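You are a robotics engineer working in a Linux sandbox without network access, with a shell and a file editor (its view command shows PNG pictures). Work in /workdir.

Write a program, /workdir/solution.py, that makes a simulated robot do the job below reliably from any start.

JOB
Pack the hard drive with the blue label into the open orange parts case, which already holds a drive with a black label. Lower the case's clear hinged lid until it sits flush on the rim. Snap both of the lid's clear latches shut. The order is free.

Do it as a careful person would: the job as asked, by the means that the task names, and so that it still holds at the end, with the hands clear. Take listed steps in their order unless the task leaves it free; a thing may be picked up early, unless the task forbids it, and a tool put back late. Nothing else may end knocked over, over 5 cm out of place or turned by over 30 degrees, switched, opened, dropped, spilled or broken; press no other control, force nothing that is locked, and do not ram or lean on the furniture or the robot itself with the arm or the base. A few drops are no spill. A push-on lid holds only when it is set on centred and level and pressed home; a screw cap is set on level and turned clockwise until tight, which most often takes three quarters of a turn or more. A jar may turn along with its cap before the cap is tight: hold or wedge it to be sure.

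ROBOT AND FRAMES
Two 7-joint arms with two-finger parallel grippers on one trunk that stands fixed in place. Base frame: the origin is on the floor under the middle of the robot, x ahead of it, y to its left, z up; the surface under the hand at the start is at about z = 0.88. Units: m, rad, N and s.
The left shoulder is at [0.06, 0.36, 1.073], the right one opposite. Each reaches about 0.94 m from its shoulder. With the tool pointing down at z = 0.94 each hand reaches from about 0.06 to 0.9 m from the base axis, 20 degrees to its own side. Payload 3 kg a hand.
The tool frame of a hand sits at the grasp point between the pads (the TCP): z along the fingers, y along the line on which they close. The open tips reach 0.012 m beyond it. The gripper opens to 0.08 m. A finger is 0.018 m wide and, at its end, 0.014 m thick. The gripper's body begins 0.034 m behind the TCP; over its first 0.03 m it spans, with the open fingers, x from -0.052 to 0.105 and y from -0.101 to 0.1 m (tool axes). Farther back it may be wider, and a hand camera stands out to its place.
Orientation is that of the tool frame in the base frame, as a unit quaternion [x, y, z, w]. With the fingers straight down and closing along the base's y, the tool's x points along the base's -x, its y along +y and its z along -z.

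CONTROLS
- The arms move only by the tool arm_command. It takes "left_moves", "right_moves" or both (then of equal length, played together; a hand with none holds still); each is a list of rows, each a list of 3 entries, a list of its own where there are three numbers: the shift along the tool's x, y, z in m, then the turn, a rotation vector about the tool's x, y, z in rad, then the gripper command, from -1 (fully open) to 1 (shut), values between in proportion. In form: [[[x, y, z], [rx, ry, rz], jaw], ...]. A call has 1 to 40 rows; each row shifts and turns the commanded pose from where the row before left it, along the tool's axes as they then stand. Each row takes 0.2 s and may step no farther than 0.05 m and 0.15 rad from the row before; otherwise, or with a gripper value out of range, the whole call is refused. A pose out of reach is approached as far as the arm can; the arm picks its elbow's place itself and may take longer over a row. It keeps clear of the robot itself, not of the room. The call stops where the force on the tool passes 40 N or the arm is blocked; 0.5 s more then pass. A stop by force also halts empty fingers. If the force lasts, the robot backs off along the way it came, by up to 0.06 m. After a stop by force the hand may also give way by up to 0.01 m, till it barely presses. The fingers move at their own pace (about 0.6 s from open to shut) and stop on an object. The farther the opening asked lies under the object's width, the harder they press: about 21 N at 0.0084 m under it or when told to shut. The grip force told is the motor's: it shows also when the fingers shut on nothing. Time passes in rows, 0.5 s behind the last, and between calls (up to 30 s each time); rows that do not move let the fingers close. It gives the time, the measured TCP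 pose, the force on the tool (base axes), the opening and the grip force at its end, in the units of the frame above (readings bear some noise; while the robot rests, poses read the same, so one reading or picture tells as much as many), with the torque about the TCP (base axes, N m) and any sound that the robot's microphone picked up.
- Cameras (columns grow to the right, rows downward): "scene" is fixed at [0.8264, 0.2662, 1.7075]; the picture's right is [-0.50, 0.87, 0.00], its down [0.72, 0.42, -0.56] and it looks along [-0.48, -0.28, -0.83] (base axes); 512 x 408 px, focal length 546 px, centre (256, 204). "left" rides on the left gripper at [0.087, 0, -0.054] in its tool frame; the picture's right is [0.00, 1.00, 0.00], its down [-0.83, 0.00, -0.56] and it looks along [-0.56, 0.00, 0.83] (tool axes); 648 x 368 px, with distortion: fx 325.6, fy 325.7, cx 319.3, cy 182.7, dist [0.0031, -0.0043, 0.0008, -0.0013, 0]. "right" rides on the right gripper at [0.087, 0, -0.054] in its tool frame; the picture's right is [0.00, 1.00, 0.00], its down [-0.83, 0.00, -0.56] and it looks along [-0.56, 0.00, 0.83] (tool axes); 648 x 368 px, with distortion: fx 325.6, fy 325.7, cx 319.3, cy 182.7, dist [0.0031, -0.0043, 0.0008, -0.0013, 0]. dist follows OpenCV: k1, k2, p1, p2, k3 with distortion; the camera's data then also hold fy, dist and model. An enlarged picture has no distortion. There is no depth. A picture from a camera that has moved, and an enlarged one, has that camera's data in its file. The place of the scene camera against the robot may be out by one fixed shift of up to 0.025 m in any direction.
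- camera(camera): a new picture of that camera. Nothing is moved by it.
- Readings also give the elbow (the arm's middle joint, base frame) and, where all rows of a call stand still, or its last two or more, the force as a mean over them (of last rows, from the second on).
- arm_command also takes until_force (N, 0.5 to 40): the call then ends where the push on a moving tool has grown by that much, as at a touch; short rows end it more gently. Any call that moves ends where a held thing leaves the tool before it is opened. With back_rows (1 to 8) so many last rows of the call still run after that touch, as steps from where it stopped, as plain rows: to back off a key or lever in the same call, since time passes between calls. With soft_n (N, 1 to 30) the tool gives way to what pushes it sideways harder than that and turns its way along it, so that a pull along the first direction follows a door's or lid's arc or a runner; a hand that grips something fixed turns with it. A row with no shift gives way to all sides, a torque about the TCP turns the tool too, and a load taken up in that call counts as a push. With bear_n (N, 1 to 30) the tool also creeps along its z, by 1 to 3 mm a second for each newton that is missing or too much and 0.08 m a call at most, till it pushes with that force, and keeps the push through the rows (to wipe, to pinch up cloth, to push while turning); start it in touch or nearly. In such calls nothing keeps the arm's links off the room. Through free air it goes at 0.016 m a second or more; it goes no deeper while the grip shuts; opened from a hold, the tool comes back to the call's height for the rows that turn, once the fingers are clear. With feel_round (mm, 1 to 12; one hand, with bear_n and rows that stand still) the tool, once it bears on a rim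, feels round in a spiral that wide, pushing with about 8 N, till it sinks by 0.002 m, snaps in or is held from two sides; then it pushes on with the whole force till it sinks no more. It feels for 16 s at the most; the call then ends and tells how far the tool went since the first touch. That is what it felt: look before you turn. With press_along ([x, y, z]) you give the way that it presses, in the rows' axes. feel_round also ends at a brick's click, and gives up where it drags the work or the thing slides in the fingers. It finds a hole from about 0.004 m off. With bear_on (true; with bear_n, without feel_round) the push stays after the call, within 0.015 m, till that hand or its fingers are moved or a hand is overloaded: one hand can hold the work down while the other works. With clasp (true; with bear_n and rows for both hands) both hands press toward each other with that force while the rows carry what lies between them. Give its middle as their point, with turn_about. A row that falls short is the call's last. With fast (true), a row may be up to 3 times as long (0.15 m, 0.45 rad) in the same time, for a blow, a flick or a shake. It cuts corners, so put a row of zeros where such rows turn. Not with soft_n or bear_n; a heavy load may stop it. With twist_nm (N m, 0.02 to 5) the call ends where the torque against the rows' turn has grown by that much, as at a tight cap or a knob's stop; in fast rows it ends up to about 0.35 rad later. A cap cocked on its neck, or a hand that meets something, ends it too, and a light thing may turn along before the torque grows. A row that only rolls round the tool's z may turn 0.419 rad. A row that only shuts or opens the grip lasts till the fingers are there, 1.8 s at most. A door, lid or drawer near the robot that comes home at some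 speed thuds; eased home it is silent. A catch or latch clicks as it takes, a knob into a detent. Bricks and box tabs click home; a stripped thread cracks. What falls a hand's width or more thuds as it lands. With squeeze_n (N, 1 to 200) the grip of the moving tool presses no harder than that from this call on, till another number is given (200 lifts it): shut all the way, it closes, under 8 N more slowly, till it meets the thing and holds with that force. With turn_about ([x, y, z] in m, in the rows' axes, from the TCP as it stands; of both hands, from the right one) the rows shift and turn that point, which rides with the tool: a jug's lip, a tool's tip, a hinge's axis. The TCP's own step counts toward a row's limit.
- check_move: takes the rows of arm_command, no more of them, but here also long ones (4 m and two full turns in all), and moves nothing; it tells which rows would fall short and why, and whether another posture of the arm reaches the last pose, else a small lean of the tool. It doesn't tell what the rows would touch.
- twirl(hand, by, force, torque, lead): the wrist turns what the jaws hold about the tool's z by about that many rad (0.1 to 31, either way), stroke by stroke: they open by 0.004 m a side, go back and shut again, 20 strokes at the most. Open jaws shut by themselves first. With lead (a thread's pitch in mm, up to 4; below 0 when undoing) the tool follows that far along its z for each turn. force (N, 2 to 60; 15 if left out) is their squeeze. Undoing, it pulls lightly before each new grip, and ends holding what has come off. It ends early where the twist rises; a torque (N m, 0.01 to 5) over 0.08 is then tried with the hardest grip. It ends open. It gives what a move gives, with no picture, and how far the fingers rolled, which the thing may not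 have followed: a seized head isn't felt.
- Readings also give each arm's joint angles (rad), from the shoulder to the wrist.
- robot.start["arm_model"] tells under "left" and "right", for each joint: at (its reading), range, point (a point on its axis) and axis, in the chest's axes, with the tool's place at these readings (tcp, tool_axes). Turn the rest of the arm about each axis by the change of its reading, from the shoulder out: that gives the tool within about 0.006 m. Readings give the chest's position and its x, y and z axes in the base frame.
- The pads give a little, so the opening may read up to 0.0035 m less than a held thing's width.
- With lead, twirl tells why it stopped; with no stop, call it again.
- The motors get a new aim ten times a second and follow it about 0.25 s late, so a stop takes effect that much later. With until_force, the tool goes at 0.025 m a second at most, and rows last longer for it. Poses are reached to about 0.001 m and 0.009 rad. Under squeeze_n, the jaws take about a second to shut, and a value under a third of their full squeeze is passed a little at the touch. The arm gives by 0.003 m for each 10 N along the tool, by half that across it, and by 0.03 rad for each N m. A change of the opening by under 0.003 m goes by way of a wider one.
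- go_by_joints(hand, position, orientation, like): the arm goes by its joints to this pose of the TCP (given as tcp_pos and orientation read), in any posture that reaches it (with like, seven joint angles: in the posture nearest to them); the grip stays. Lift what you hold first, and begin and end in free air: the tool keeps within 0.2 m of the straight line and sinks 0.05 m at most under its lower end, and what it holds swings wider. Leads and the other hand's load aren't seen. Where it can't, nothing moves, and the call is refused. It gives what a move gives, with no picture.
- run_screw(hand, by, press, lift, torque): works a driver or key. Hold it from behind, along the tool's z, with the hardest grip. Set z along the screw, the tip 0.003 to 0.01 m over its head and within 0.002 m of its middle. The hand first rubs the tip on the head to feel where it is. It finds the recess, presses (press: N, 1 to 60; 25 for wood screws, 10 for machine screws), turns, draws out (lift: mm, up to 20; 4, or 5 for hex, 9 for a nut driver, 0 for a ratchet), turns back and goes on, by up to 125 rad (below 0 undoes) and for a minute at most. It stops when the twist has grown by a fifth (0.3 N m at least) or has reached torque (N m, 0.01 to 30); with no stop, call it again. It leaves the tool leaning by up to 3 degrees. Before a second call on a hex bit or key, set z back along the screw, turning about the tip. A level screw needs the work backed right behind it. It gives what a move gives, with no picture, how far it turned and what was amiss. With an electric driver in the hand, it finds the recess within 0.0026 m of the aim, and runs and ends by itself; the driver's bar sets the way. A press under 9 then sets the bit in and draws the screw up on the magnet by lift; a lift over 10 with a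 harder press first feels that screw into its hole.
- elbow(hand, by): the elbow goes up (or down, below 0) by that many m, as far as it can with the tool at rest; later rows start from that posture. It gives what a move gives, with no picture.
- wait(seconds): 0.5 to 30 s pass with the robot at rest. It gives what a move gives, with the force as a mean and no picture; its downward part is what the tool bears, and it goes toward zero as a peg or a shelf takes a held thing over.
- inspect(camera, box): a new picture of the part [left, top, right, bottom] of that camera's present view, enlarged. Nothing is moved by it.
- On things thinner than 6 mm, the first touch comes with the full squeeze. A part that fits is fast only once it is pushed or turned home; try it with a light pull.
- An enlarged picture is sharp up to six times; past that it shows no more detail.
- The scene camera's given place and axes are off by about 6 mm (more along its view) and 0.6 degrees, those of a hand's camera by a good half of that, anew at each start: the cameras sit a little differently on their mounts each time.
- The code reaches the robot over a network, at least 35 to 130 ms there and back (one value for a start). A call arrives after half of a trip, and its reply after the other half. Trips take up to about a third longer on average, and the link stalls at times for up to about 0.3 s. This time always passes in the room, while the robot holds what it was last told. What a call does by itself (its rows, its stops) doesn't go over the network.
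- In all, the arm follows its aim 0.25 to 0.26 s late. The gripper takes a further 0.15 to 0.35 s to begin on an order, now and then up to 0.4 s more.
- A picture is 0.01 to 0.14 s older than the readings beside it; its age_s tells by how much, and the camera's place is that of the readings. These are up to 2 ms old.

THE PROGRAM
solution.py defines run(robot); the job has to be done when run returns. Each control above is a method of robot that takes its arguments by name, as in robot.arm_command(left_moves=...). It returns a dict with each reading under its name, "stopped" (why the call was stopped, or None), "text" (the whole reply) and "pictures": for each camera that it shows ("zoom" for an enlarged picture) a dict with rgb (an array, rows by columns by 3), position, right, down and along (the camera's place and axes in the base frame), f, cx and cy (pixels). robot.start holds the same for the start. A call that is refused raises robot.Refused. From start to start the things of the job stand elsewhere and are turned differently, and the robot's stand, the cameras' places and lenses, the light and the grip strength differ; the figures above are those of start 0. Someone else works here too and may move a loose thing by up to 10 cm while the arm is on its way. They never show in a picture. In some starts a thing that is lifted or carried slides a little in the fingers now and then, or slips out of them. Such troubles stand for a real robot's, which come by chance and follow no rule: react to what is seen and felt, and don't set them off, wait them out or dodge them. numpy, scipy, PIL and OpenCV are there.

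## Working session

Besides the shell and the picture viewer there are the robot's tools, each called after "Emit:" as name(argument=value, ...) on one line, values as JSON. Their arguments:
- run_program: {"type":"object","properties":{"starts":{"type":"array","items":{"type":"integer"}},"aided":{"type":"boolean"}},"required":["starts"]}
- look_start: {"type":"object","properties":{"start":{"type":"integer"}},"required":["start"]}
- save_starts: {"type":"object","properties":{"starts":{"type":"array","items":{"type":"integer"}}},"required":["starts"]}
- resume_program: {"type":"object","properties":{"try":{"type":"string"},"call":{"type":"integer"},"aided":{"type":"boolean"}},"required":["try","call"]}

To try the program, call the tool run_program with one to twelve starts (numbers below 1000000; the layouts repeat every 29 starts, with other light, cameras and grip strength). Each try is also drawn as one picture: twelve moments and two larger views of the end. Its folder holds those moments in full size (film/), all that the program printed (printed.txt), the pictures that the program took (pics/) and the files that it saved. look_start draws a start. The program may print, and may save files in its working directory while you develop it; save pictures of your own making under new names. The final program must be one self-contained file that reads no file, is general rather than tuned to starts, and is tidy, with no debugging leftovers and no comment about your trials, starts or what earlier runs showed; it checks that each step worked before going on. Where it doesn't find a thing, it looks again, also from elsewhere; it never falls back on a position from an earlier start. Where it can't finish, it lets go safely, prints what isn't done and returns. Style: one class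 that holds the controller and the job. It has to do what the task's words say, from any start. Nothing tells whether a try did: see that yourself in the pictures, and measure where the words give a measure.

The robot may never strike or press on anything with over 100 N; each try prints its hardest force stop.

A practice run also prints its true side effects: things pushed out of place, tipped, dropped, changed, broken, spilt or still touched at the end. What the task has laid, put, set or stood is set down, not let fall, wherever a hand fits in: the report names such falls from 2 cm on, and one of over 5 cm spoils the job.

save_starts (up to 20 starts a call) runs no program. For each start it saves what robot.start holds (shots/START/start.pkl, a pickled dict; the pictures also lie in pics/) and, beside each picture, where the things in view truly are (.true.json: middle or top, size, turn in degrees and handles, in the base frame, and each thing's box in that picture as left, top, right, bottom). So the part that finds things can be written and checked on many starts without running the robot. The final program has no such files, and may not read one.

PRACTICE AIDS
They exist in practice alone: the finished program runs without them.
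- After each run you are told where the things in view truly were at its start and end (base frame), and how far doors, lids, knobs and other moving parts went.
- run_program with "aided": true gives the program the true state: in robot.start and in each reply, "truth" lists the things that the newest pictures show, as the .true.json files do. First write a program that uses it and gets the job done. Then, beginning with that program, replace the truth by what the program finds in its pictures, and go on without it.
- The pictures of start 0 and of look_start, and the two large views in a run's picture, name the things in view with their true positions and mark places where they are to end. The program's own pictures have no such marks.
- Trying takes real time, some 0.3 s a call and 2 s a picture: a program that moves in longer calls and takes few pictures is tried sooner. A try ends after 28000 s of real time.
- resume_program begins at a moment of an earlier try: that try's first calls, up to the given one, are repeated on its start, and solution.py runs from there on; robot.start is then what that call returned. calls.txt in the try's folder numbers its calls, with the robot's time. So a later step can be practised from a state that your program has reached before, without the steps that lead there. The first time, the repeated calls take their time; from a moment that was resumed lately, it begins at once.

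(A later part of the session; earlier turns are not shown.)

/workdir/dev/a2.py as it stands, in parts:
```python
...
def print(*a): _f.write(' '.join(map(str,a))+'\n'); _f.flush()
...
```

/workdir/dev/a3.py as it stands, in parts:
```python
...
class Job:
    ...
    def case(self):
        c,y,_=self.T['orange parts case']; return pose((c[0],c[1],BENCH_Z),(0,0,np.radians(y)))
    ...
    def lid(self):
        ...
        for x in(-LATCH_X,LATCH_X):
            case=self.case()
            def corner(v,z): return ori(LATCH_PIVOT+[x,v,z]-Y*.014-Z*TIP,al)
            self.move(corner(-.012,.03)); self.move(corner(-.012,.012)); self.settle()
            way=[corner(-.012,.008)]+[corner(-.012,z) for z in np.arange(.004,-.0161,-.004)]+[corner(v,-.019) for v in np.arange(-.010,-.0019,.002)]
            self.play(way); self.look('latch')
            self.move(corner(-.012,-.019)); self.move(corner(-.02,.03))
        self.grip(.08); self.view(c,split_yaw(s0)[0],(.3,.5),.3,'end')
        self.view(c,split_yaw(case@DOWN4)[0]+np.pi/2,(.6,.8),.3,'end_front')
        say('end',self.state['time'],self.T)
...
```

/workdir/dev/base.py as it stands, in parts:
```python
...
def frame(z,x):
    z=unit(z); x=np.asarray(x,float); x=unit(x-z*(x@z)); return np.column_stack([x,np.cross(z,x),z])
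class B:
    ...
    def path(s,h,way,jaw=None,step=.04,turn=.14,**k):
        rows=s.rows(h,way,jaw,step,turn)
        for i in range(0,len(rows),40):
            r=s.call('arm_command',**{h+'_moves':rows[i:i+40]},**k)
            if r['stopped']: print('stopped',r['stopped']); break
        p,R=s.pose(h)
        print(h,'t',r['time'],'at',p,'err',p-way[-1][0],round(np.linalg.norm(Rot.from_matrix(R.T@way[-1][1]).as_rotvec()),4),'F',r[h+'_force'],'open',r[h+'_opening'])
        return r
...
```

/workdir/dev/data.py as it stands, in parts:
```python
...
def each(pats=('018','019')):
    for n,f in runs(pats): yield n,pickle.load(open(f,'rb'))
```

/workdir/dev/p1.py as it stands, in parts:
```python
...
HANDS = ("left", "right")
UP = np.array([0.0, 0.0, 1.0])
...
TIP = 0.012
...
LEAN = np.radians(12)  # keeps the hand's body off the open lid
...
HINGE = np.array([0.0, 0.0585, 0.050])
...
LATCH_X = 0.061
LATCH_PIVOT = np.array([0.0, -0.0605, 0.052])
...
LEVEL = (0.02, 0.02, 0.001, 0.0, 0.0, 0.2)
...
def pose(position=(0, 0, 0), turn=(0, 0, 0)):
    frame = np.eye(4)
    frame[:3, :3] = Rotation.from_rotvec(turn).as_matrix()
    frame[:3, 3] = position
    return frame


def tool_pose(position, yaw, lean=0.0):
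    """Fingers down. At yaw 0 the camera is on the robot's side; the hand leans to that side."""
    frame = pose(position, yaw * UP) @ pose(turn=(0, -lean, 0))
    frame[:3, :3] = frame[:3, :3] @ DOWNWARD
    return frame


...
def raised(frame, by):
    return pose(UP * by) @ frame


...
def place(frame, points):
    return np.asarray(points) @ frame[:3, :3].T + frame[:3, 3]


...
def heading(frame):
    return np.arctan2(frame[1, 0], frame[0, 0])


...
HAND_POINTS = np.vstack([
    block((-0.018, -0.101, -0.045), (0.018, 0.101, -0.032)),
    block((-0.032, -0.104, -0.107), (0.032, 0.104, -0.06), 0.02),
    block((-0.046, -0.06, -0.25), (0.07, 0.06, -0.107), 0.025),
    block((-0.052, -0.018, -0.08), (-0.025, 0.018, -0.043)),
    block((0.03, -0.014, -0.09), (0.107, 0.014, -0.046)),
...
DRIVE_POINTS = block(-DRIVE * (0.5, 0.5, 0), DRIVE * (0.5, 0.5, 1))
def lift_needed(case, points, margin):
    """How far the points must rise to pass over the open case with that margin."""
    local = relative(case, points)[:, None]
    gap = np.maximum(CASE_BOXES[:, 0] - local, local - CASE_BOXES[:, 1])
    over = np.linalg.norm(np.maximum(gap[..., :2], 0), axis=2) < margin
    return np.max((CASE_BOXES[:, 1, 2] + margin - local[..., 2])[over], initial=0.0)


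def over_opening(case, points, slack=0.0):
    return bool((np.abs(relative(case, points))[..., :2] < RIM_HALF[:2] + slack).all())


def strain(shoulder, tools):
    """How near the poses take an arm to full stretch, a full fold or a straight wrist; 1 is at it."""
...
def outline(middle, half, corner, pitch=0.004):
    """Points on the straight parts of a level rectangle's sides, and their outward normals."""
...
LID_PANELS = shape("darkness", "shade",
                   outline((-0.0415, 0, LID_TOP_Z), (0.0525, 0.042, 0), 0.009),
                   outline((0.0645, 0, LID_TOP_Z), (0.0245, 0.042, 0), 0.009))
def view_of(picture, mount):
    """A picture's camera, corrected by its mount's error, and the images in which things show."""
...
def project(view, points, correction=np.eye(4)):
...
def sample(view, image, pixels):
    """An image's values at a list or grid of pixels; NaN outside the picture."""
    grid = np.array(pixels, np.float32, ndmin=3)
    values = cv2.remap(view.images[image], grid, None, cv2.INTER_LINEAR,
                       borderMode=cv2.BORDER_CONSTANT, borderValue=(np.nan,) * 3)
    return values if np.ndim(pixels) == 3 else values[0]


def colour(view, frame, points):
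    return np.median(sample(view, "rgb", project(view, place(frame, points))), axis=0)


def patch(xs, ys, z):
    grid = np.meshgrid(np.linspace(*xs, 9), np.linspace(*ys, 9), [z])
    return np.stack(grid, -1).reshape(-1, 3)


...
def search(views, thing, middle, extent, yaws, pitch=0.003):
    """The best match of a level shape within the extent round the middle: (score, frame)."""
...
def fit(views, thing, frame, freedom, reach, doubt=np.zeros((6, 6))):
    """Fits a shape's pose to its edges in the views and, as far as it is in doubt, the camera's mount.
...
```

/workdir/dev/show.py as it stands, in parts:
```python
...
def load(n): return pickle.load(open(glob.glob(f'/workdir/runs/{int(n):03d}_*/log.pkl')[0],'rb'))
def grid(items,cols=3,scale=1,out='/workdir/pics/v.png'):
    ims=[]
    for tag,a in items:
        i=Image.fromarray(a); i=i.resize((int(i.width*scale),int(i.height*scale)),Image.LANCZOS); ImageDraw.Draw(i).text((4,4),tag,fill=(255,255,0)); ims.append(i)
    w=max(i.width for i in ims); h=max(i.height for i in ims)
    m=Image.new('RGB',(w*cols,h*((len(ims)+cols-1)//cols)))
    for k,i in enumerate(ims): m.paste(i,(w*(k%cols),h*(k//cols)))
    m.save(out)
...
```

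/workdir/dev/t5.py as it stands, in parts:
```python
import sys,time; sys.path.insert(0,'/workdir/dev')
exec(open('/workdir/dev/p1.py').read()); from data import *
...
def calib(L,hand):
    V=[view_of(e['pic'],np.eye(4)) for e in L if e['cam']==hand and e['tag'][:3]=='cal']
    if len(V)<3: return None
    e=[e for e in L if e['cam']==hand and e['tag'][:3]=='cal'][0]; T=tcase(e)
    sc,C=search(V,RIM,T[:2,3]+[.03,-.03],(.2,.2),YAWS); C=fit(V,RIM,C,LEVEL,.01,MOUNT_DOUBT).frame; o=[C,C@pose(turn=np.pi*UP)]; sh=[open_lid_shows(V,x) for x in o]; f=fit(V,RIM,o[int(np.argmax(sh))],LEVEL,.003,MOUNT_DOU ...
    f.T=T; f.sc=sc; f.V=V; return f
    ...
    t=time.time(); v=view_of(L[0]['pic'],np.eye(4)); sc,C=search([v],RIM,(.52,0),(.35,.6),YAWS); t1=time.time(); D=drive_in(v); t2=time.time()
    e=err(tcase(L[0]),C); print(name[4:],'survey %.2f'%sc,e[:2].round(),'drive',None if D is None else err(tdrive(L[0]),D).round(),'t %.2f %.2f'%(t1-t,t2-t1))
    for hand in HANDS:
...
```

```bash
cd /workdir; cat > dev/t9.py <<'E'
import sys; sys.path.insert(0,'/workdir/dev')
from t5 import *; from show import grid
from t7 import lidpose
def steps(view,case,x):
    st=[]
    for side in (-1, 1):
        tab, beside = (colour(view, case, patch(x + side * np.array(xs), (-0.077, -0.069), LATCH_PIVOT[2])) for xs in ((0.007, 0.012), (0.021, 0.026)))
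        st.append(np.linalg.norm((tab - beside) / max(tab.max(), beside.max())))
    return min(st)
it=[]
for name,L in each():
    F={h:calib(L,h) for h in HANDS}; row=[]
    for e in L:
        if e['tag'] in('closed','end','end_front'):
            f=F[e['cam']]; v=view_of(e['pic'],f.correction)
            sc,C=search([v],LID_PANELS,f.frame[:2,3],(.15,.15),heading(f.frame)+np.arange(-.3,.3,.04))
            g=fit([v],LID_PANELS,C,LEVEL,.006)
            row+=[e['tag'],'%.2f %.2f'%(sc,g.shares[0]),np.array([steps(v,g.frame,x) for x in(-LATCH_X,LATCH_X)])]
            if e['tag']=='end_front': it.append((name,e['pic']['rgb'][60:300,160:480]))
        if e['tag']=='placed':
            f=F[e['cam']]; v=view_of(e['pic'],f.correction)
            sc,C=search([v],LID_PANELS,f.frame[:2,3],(.15,.15),heading(f.frame)+np.arange(-.3,.3,.04))
            g=fit([v],LID_PANELS,C,LEVEL,.006); row+=['open %.2f %.2f'%(sc,g.shares[0])]
    print(name[9:],*row)
grid(it,4,1.4)
E
python dev/t9.py; grep -n -A3 -B3 "X " runs/019_*start8/log.txt | cut -c1-400; cat dev/lay.py | head -30; python -c "
import pickle;s=pickle.load(open('shots/0/start.pkl','rb'));print(s.keys());print(s['arm_model'])"
```

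```text
1 open 0.44 0.35 closed 0.82 0.99 [ 0.73  0.21] end 0.82 0.99 [ 0.08  0.03] end_front 0.90 0.98 [ 0.13  0.3 ]
2 open 0.39 0.31 closed 0.74 1.00 [ 0.23  0.19]
4 open 0.40 0.41 closed 0.75 0.94 [ 0.27  0.19]
5 open 0.42 0.42 closed 0.87 1.00 [ 0.23  0.2 ] end 0.87 1.00 [ 0.01  0.03] end_front 0.95 1.00 [ 0.31  0.37]
6 open 0.43 0.34 closed 0.85 1.00 [ 0.35  0.25] end 0.83 1.00 [ 0.08  0.01] end_front 0.86 1.00 [ 0.29  0.19]
7 open 0.44 0.38 closed 0.82 0.99 [ 0.21  0.28] end 0.83 0.99 [ 0.06  0.01] end_front 0.83 0.97 [ 0.18  0.08]
8
9 open 0.47 0.32 closed 0.89 1.00 [ 0.44  0.4 ] end 0.89 1.00 [ 0.16  0.05] end_front 0.93 1.00 [ 0.09  0.39]
11 open 0.50 0.41 closed 0.90 0.99 [ 0.38  0.14] end 0.91 0.99 [ 0.06  0.02] end_front 0.91 0.98 [ 0.17  0.16]
15 open 0.40 0.30
16 open 0.41 0.35 closed 0.88 1.00 [ 0.4   0.24] end 0.86 1.00 [ 0.07  0.07] end_front 0.94 0.97 [ 0.16  0.42]
22 open 0.42 0.31 closed 0.83 1.00 [ 0.32  0.18] end 0.84 0.96 [ 0.03  0.08] end_front 0.83 0.97 [ 0.11  0.32]
25 open 0.43 0.25 closed 0.80 0.98 [ 1.14  0.83] end 0.83 0.99 [ 0.09  0.06] end_front 0.82 1.00 [ 0.06  0.11]
7-in hand gripped 28.9 [ 0.8  0.3 10.8] tilt 0 z 0.0 open 0.0696 25.2
8-in hand carry 31.1 [ 0.4  0.1 11.1] tilt 0 z 0.06 open 0.0696 25.0
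9-in hand carry 33.3 [ 1.6  0.2 11.1] tilt 0 z 0.058 open 0.0696 25.4
10:  X 34.1 ['right hand out of reach, approached as far as the arm can: row 1 (row 1: joint 4 at its end (1 is at the shoulder); short by 0.015 m and 0.105 rad)']
11-in hand carry 34.1 [ 1.5 -0.3 11.2] tilt 0 z 0.059 open 0.0696 24.7
12-LOST
13:  X 36.3 ['right hand out of reach, approached as far as the arm can: row 2 (row 2: joint 4 at its end (1 is at the shoulder); short by 0.01 m and 0.017 rad)']
14-  T lost hard drive ([0.622, 0.13, 0.944], 19.0, 0) -> ([0.662, 0.151, 0.909], 40.0, 29)
15-   31 right hand would fall sho (row 7: the arm is stretched; short by 0.005 m and 0.209 rad; another 
16-   26 right hand would fall sho (row 6: the arm is stretched; short by 0.016 m and 0.122 rad; another 
17-right opts [0.3846 0.     3.2463 0.     0.06   0.    ] [-1.8606  3.1416  0.1047  0.0193  0.06    0.    ]
18:  X 39.1 ['right hand out of reach, approached as far as the arm can: row 3 (row 3: the arm is stretched; short by 0.029 m and 0.0 rad)']
19-   12 left hand would fall shor (row 9: the arm would meet the other arm; short by 0.004 m and 0.0 rad
20-   11 left hand would fall shor (row 10: the arm would meet the other arm; short by 0.034 m and 0.035 
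21-   10 left hand would fall shor (row 10: the arm would meet the other arm; short by 0.009 m and 0.017 
LAY= [([0.586, 0.138, -1.472], [0.442, -0.004, 0.07]), ([0.499, 0.172, -0.96], [0.486, -0.337, -3.124]), ([0.51, 0.192, 0.82], [0.479, -0.239, 0.75]), ([0.457, 0.303, 1.406], [0.399, -0.083, -1.693]), ([0.51, 0.068, 1.298], [0.565, -0.225, 1.676]), ([0.495, 0.162, 1.158], [0.455, -0.247, 1.065]), ([0.477, 0.039, -3.026], [0.43, -0.231, 2.915]), ([0.396, 0.169, 2.263], [0.366, -0.214, 3.089]), ([0.527, 0.142, 2.379], [0.679, -0.058, -0.489]), ([0.465, -0.102, -2.952], [0.503, -0.386, 3.089]), ([0.471, 0.067, -1.372], [0.55, -0.361, -3.002]), ([0.541, 0.109, 0.033], [0.556, -0.213, 0.052]), ([0.477, 0.172, 2.193], [0.457, -0.174, 0.873]), ([0.496, 0.033, 2.608], [0.518, -0.398, 1.257]), ([0.427, 0.161, 0.937], [0.431, -0.066, -0.209]), ([0.564, 0.26, -1.636], [0.456, -0.17, -1.972]), ([0.418, -0.124, 0.231], [0.364, -0.36, 1.536]), ([0.491, -0.048, -1.456], [0.504, -0.385, -2.217]), ([0.515, 0.298, -2.005], [0.462, -0.252, 1.99]), ([0.488, 0.028, 2.218], [0.505, -0.21, -3.002]), ([0.484, 0.218, -0.949], [0.403, -0.072, -3.089]), ([0.481, 0.141, 1.236], [0.611, -0.328, -1.623]), ([0.502, 0.085, 0.098], [0.499, -0.07, -1.396]), ([0.466, 0.047, -1.76], [0.492, -0.216, 0.942]), ([0.474, 0.075, -1.678], [0.46, -0.122, -1.414]), ([0.396, 0.217, -1.595], [0.474, -0.116, 3.072]), ([0.479, 0.235, 1.042], [0.531, -0.015, 1.815]), ([0.44, -0.019, 0.434], [0.392, -0.3, 2.199]), ([0.46, 0.248, -1.736], [0.531, -0.088, 2.478])]
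dict_keys(['stopped', 'text', 'time', 'left_tcp_pos', 'left_orientation', 'left_force', 'left_wrist_torque', 'left_opening', 'left_grip_force', 'left_joint angles', 'left_elbow', 'right_tcp_pos', 'right_orientation', 'right_force', 'right_wrist_torque', 'right_opening', 'right_grip_force', 'right_joint angles', 'right_elbow', 'chest position', 'chest axes', 'pictures', 'arm_model'])
{'left': {'at': [0.01414, -0.36355, 0.06859, 2.08776, 0.02478, 1.41651, 0.07453], 'range': [[-2.86234, 2.86234], [-1.72788, 1.72788], [-2.86234, 2.86234], [0.10472, 3.03687], [-2.86234, 2.86234], [-0.57596, 3.12414], [-3.64774, 2.07694]], 'point': [[0.06, 0.36, 0.0], [0.06, 0.36, 0.0], [-0.0524, 0.3616, 0.2953], [0.0245, 0.3548, 0.3246], [0.4154, 0.3237, 0.3471], [0.4154, 0.3237, 0.3471], [0.5031, 0.3171, 0.2401]], 'axis': [[0.0, 0.0, -1.0], [0.0141, 0.9999, 0.0], [0.3555, -0.005, -0.9346], [0.0781, 0.9966, 0.0244], [-0.9854, 0.0735, 0.1536], [0.0743, 0.9972, 0.0], [-0.0001, 0.0, 1.0]], 'slides': [False, False, False, False, False, False, False], 'tcp': [0.5031, 0.3171, 0.1401], 'tool_axes': [[-1.0, -0.0001, -0.0001], [-0.0001, 1.0, 0.0], [0.0001, 0.0, -1.0]]}, 'right': {'at': [0.5044, -0.15097, 0.08465, 1.73782, 0.01274, 1.55422, 0.58783], 'range': [[-2.86234, 2.86234], [-1.72788, 1.72788], [-2.86234, 2.86234], [0.10472, 3.03687], [-2.86234, 2.86234], [-0.57596, 3.12414], [-3.64774, 2.07694]], 'point': [[0.06, -0.36, 0.0], [0.06, -0.36, 0.0], [0.0184, -0.383, 0.3124], [0.0862, -0.3376, 0.3248], [0.4062, -0.123, 0.4009], [0.4062, -0.123, 0.4009], [0.4794, -0.0742, 0.2939]], 'axis': [[0.0, 0.0, 1.0], [-0.4833, 0.8755, 0.0], [-0.1316, -0.0727, 0.9886], [-0.5547, 0.8319, -0.0127], [0.832, 0.5545, -0.0165], [-0.5546, 0.8321, 0.0], [0.0, 0.0, -1.0]], 'slides': [False, False, False, False, False, False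, False], 'tcp': [0.4794, -0.0742, 0.1939], 'tool_axes': [[-1.0, -0.0001, 0.0], [-0.0001, 1.0, 0.0], [0.0, 0.0, -1.0]]}}
```

View /workdir/pics/v.png

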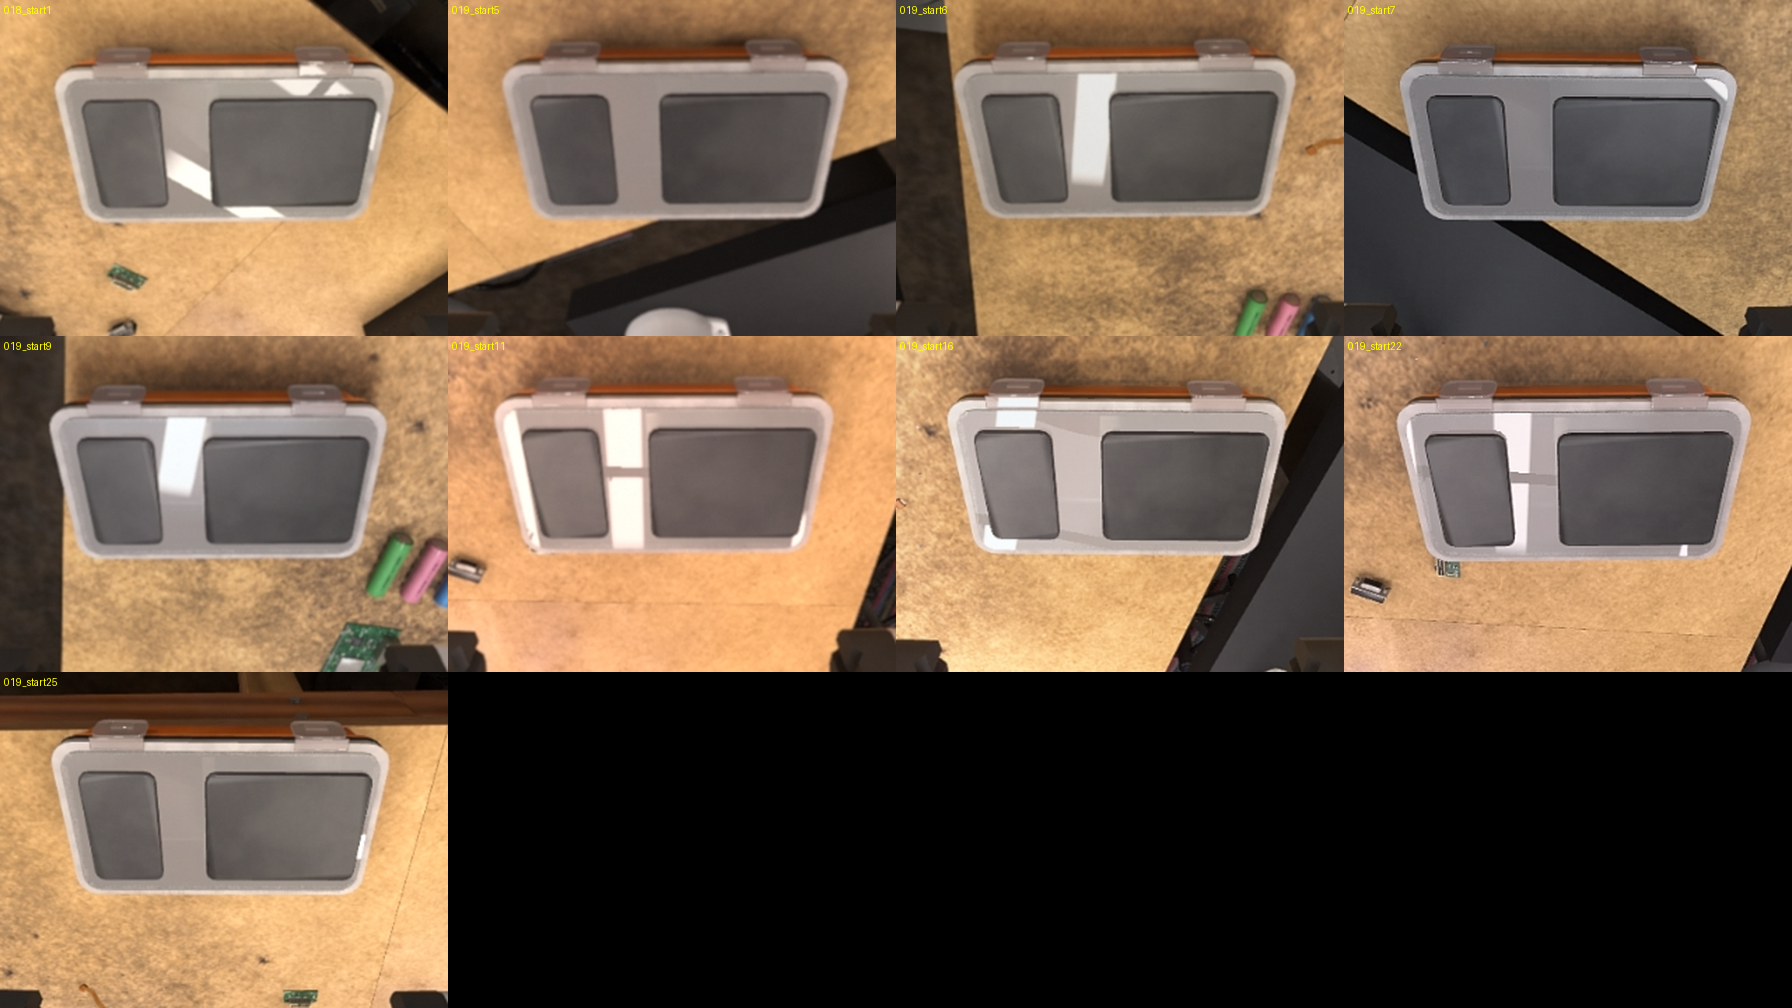

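```bash
cd /workdir; cat > dev/t9.py <<'E'
import sys; sys.path.insert(0,'/workdir/dev')
from t5 import *; from show import grid
P,N=outline((0,-0.073,LATCH_PIVOT[2]),(0.0155,0.0125,0),0.005,0.001); k=N[:,1]<.5; P,N=P[k],N[k]
def steps(view,case,x):
    i,o=(sample(view,'rgb',project(view,place(case,P+(x,0,0)+s*.003*N))) for s in(-1,1))
    return np.linalg.norm(np.median((i-o)/np.maximum(i,o).max(1,keepdims=True),0))
for name,L in each():
    F={h:calib(L,h) for h in HANDS}; row=[]
    for e in L:
        if e['tag'] in('closed','end'):
            f=F[e['cam']]; v=view_of(e['pic'],f.correction)
            sc,C=search([v],LID_PANELS,f.frame[:2,3],(.15,.15),heading(f.frame)+np.arange(-.3,.3,.04))
            g=fit([v],LID_PANELS,C,LEVEL,.006)
            row+=[e['tag'],np.array([steps(v,g.frame,x) for x in(-LATCH_X,LATCH_X)])]
    print(name[9:],*row)
E
python dev/t9.py
cat > dev/t10.py <<'E'
import sys; sys.path.insert(0,'/workdir/dev')
from t5 import *; from lay import LAY
SH={'left':np.array([.06,.36,1.073]),'right':np.array([.06,-.36,1.073])}
def fork(case,t,lx,side,w=.04):
    th=np.radians(t); a=np.radians(np.interp(t,[10,30,70,92],[35,15,15,0]))
    e=np.array([0,-np.cos(th),np.sin(th)]); n=np.array([0,np.sin(th),np.cos(th)])
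    Y=np.array([0,np.cos(a),np.sin(a)]); Z=np.array([0,np.sin(a),-np.cos(a)])
    push=HINGE+[lx,0,0]+.107*e+.004*n-Y*w/2-Z*TIP
    bear=HINGE+[lx,0,0]+.143*e-.004*n+Y*w/2-Z*(TIP-.012)
    k=np.interp(t,[22,32],[1,0])
    return case@pose(push*(1-k)+bear*k,(a,0,0))@tool_pose((0,0,0),side*np.pi)
rng=np.random.default_rng(0)
for i,(c,d) in enumerate(LAY):
    C=pose((*c[:2],.88),c[2]*UP); D=pose((*d[:2],.88),d[2]*UP)
    hov=C@tool_pose((-.02,0,.075),np.pi/2,LEAN)
    ps={h:min(strain(SH[h],[D@tool_pose((0,0,.014),f,LEAN),hov,raised(hov,-.045)]) for f in(0,np.pi)) for h in HANDS}
    ls={h:np.array([strain(SH[h],[fork(C,t,x,0) for t in range(92,-1,-23)]+[fork(C,0,-x,0)]) for x in(-LATCH_X,LATCH_X)]) for h in HANDS}
    blocked=0; far=0
    for k in range(36):
        a=k*np.pi/18; E=pose((.075*np.cos(a),.075*np.sin(a),0))@D
        if lift_needed(C,place(E,DRIVE_POINTS),.001)>0 or over_opening(C,E[:3,3]): continue
        ok=[f for f in(0,np.pi) if lift_needed(C,place(E@tool_pose((0,0,.014),f,LEAN),HAND_POINTS),.004)==0]
        blocked+=not ok
        if ok: far+=min(strain(SH[h],[E@tool_pose((0,0,.014),f,LEAN),hov]) for f in ok for h in HANDS)>1
    print(i,'pick',np.array(list(ps.values())),'lid',ls['left'],ls['right'],'blocked',blocked,'far',far)
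E
python dev/t10.py
```

```text
1 closed [ 1.01  0.17] end [ 0.03  0.02]
2 closed [ 0.24  0.13]
4 closed [ 0.21  0.17]
5 closed [ 0.17  0.17] end [ 0.01  0.04]
6 closed [ 0.31  0.31] end [ 0.06  0.06]
7 closed [ 0.17  0.26] end [ 0.04  0.01]
8
9 closed [ 0.4   0.46] end [ 0.07  0.06]
11 closed [ 0.55  0.18] end [ 0.01  0.04]
15
16 closed [ 0.38  0.35] end [ 0.    0.02]
22 closed [ 0.38  0.26] end [ 0.03  0.03]
25 closed [ 0.9   0.79] end [ 0.11  0.02]
0 pick [ 0.41  0.49] lid [ 1.05  1.05] [ 1.27  0.79] blocked 0 far 0
1 pick [ 1.09  0.21] lid [ 0.55  0.55] [ 1.  1.] blocked 0 far 0
2 pick [ 0.61  0.4 ] lid [ 0.4  0.4] [ 1.02  1.12] blocked 0 far 0
3 pick [ 0.    0.96] lid [ 0.03  0.01] [ 1.92  1.92] blocked 0 far 0
4 pick [ 0.7   0.13] lid [ 0.79  0.79] [ 1.04  1.04] blocked 0 far 0
5 pick [ 0.47  0.3 ] lid [ 0.36  0.36] [ 1.2  1.2] blocked 0 far 0
6 pick [ 0.36  0.06] lid [ 0.79  0.79] [ 0.83  0.83] blocked 0 far 0
7 pick [ 0.17  0.3 ] lid [ 0.    0.33] [ 1.41  1.41] blocked 0 far 0
8 pick [ 0.47  0.7 ] lid [ 0.15  0.15] [ 1.78  1.78] blocked 0 far 0
9 pick [ 1.43  0.06] lid [ 0.99  0.99] [ 0.  0.] blocked 0 far 0
10 pick [ 1.49  0.32] lid [ 0.77  0.77] [ 0.95  0.95] blocked 0 far 0
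11 pick [ 0.65  0.19] lid [ 0.5  0.5] [ 0.66  0.93] blocked 0 far 0
12 pick [ 0.13  0.58] lid [ 0.  0.] [ 1.75  1.75] blocked 0 far 0
13 pick [ 1.52  0.18] lid [ 0.03  0.  ] [ 1.13  1.13] blocked 0 far 0
14 pick [ 0.    0.04] lid [ 0.  0.] [ 0.58  0.62] blocked 6 far 0
15 pick [ 0.51  1.09] lid [ 1.21  1.21] [ 1.78  1.14] blocked 0 far 0
16 pick [ 0.73  0.9 ] lid [ 1.23  1.23] [ 0.59  0.59] blocked 0 far 1
17 pick [ 1.48  0.42] lid [ 0.69  0.69] [ 1.07  1.07] blocked 0 far 0
18 pick [ 0.54  1.24] lid [ 1.21  1.21] [ 1.74  1.47] blocked 0 far 0
19 pick [ 0.45  0.  ] lid [ 0.26  0.26] [ 1.06  1.06] blocked 10 far 0
20 pick [ 0.44  0.35] lid [ 0.88  0.88] [ 1.15  0.94] blocked 0 far 0
21 pick [ 1.47  0.16] lid [ 0.36  0.36] [ 1.11  1.11] blocked 0 far 0
22 pick [ 0.1   0.25] lid [ 0.45  0.45] [ 0.65  0.65] blocked 0 far 0
23 pick [ 0.49  0.24] lid [ 1.11  1.11] [ 0.57  0.57] blocked 0 far 0
24 pick [ 0.49  0.22] lid [ 1.09  1.09] [ 0.63  0.63] blocked 0 far 0
25 pick [ 0.81  0.23] lid [ 1.96  1.96] [ 0.9   0.39] blocked 0 far 0
26 pick [ 0.01  0.56] lid [ 0.11  0.11] [ 1.31  1.31] blocked 0 far 0
27 pick [ 0.42  0.48] lid [ 0.79  0.79] [ 0.19  0.19] blocked 0 far 0
28 pick [ 0.59  0.67] lid [ 1.45  1.45] [ 1.29  0.67] blocked 0 far 0
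```

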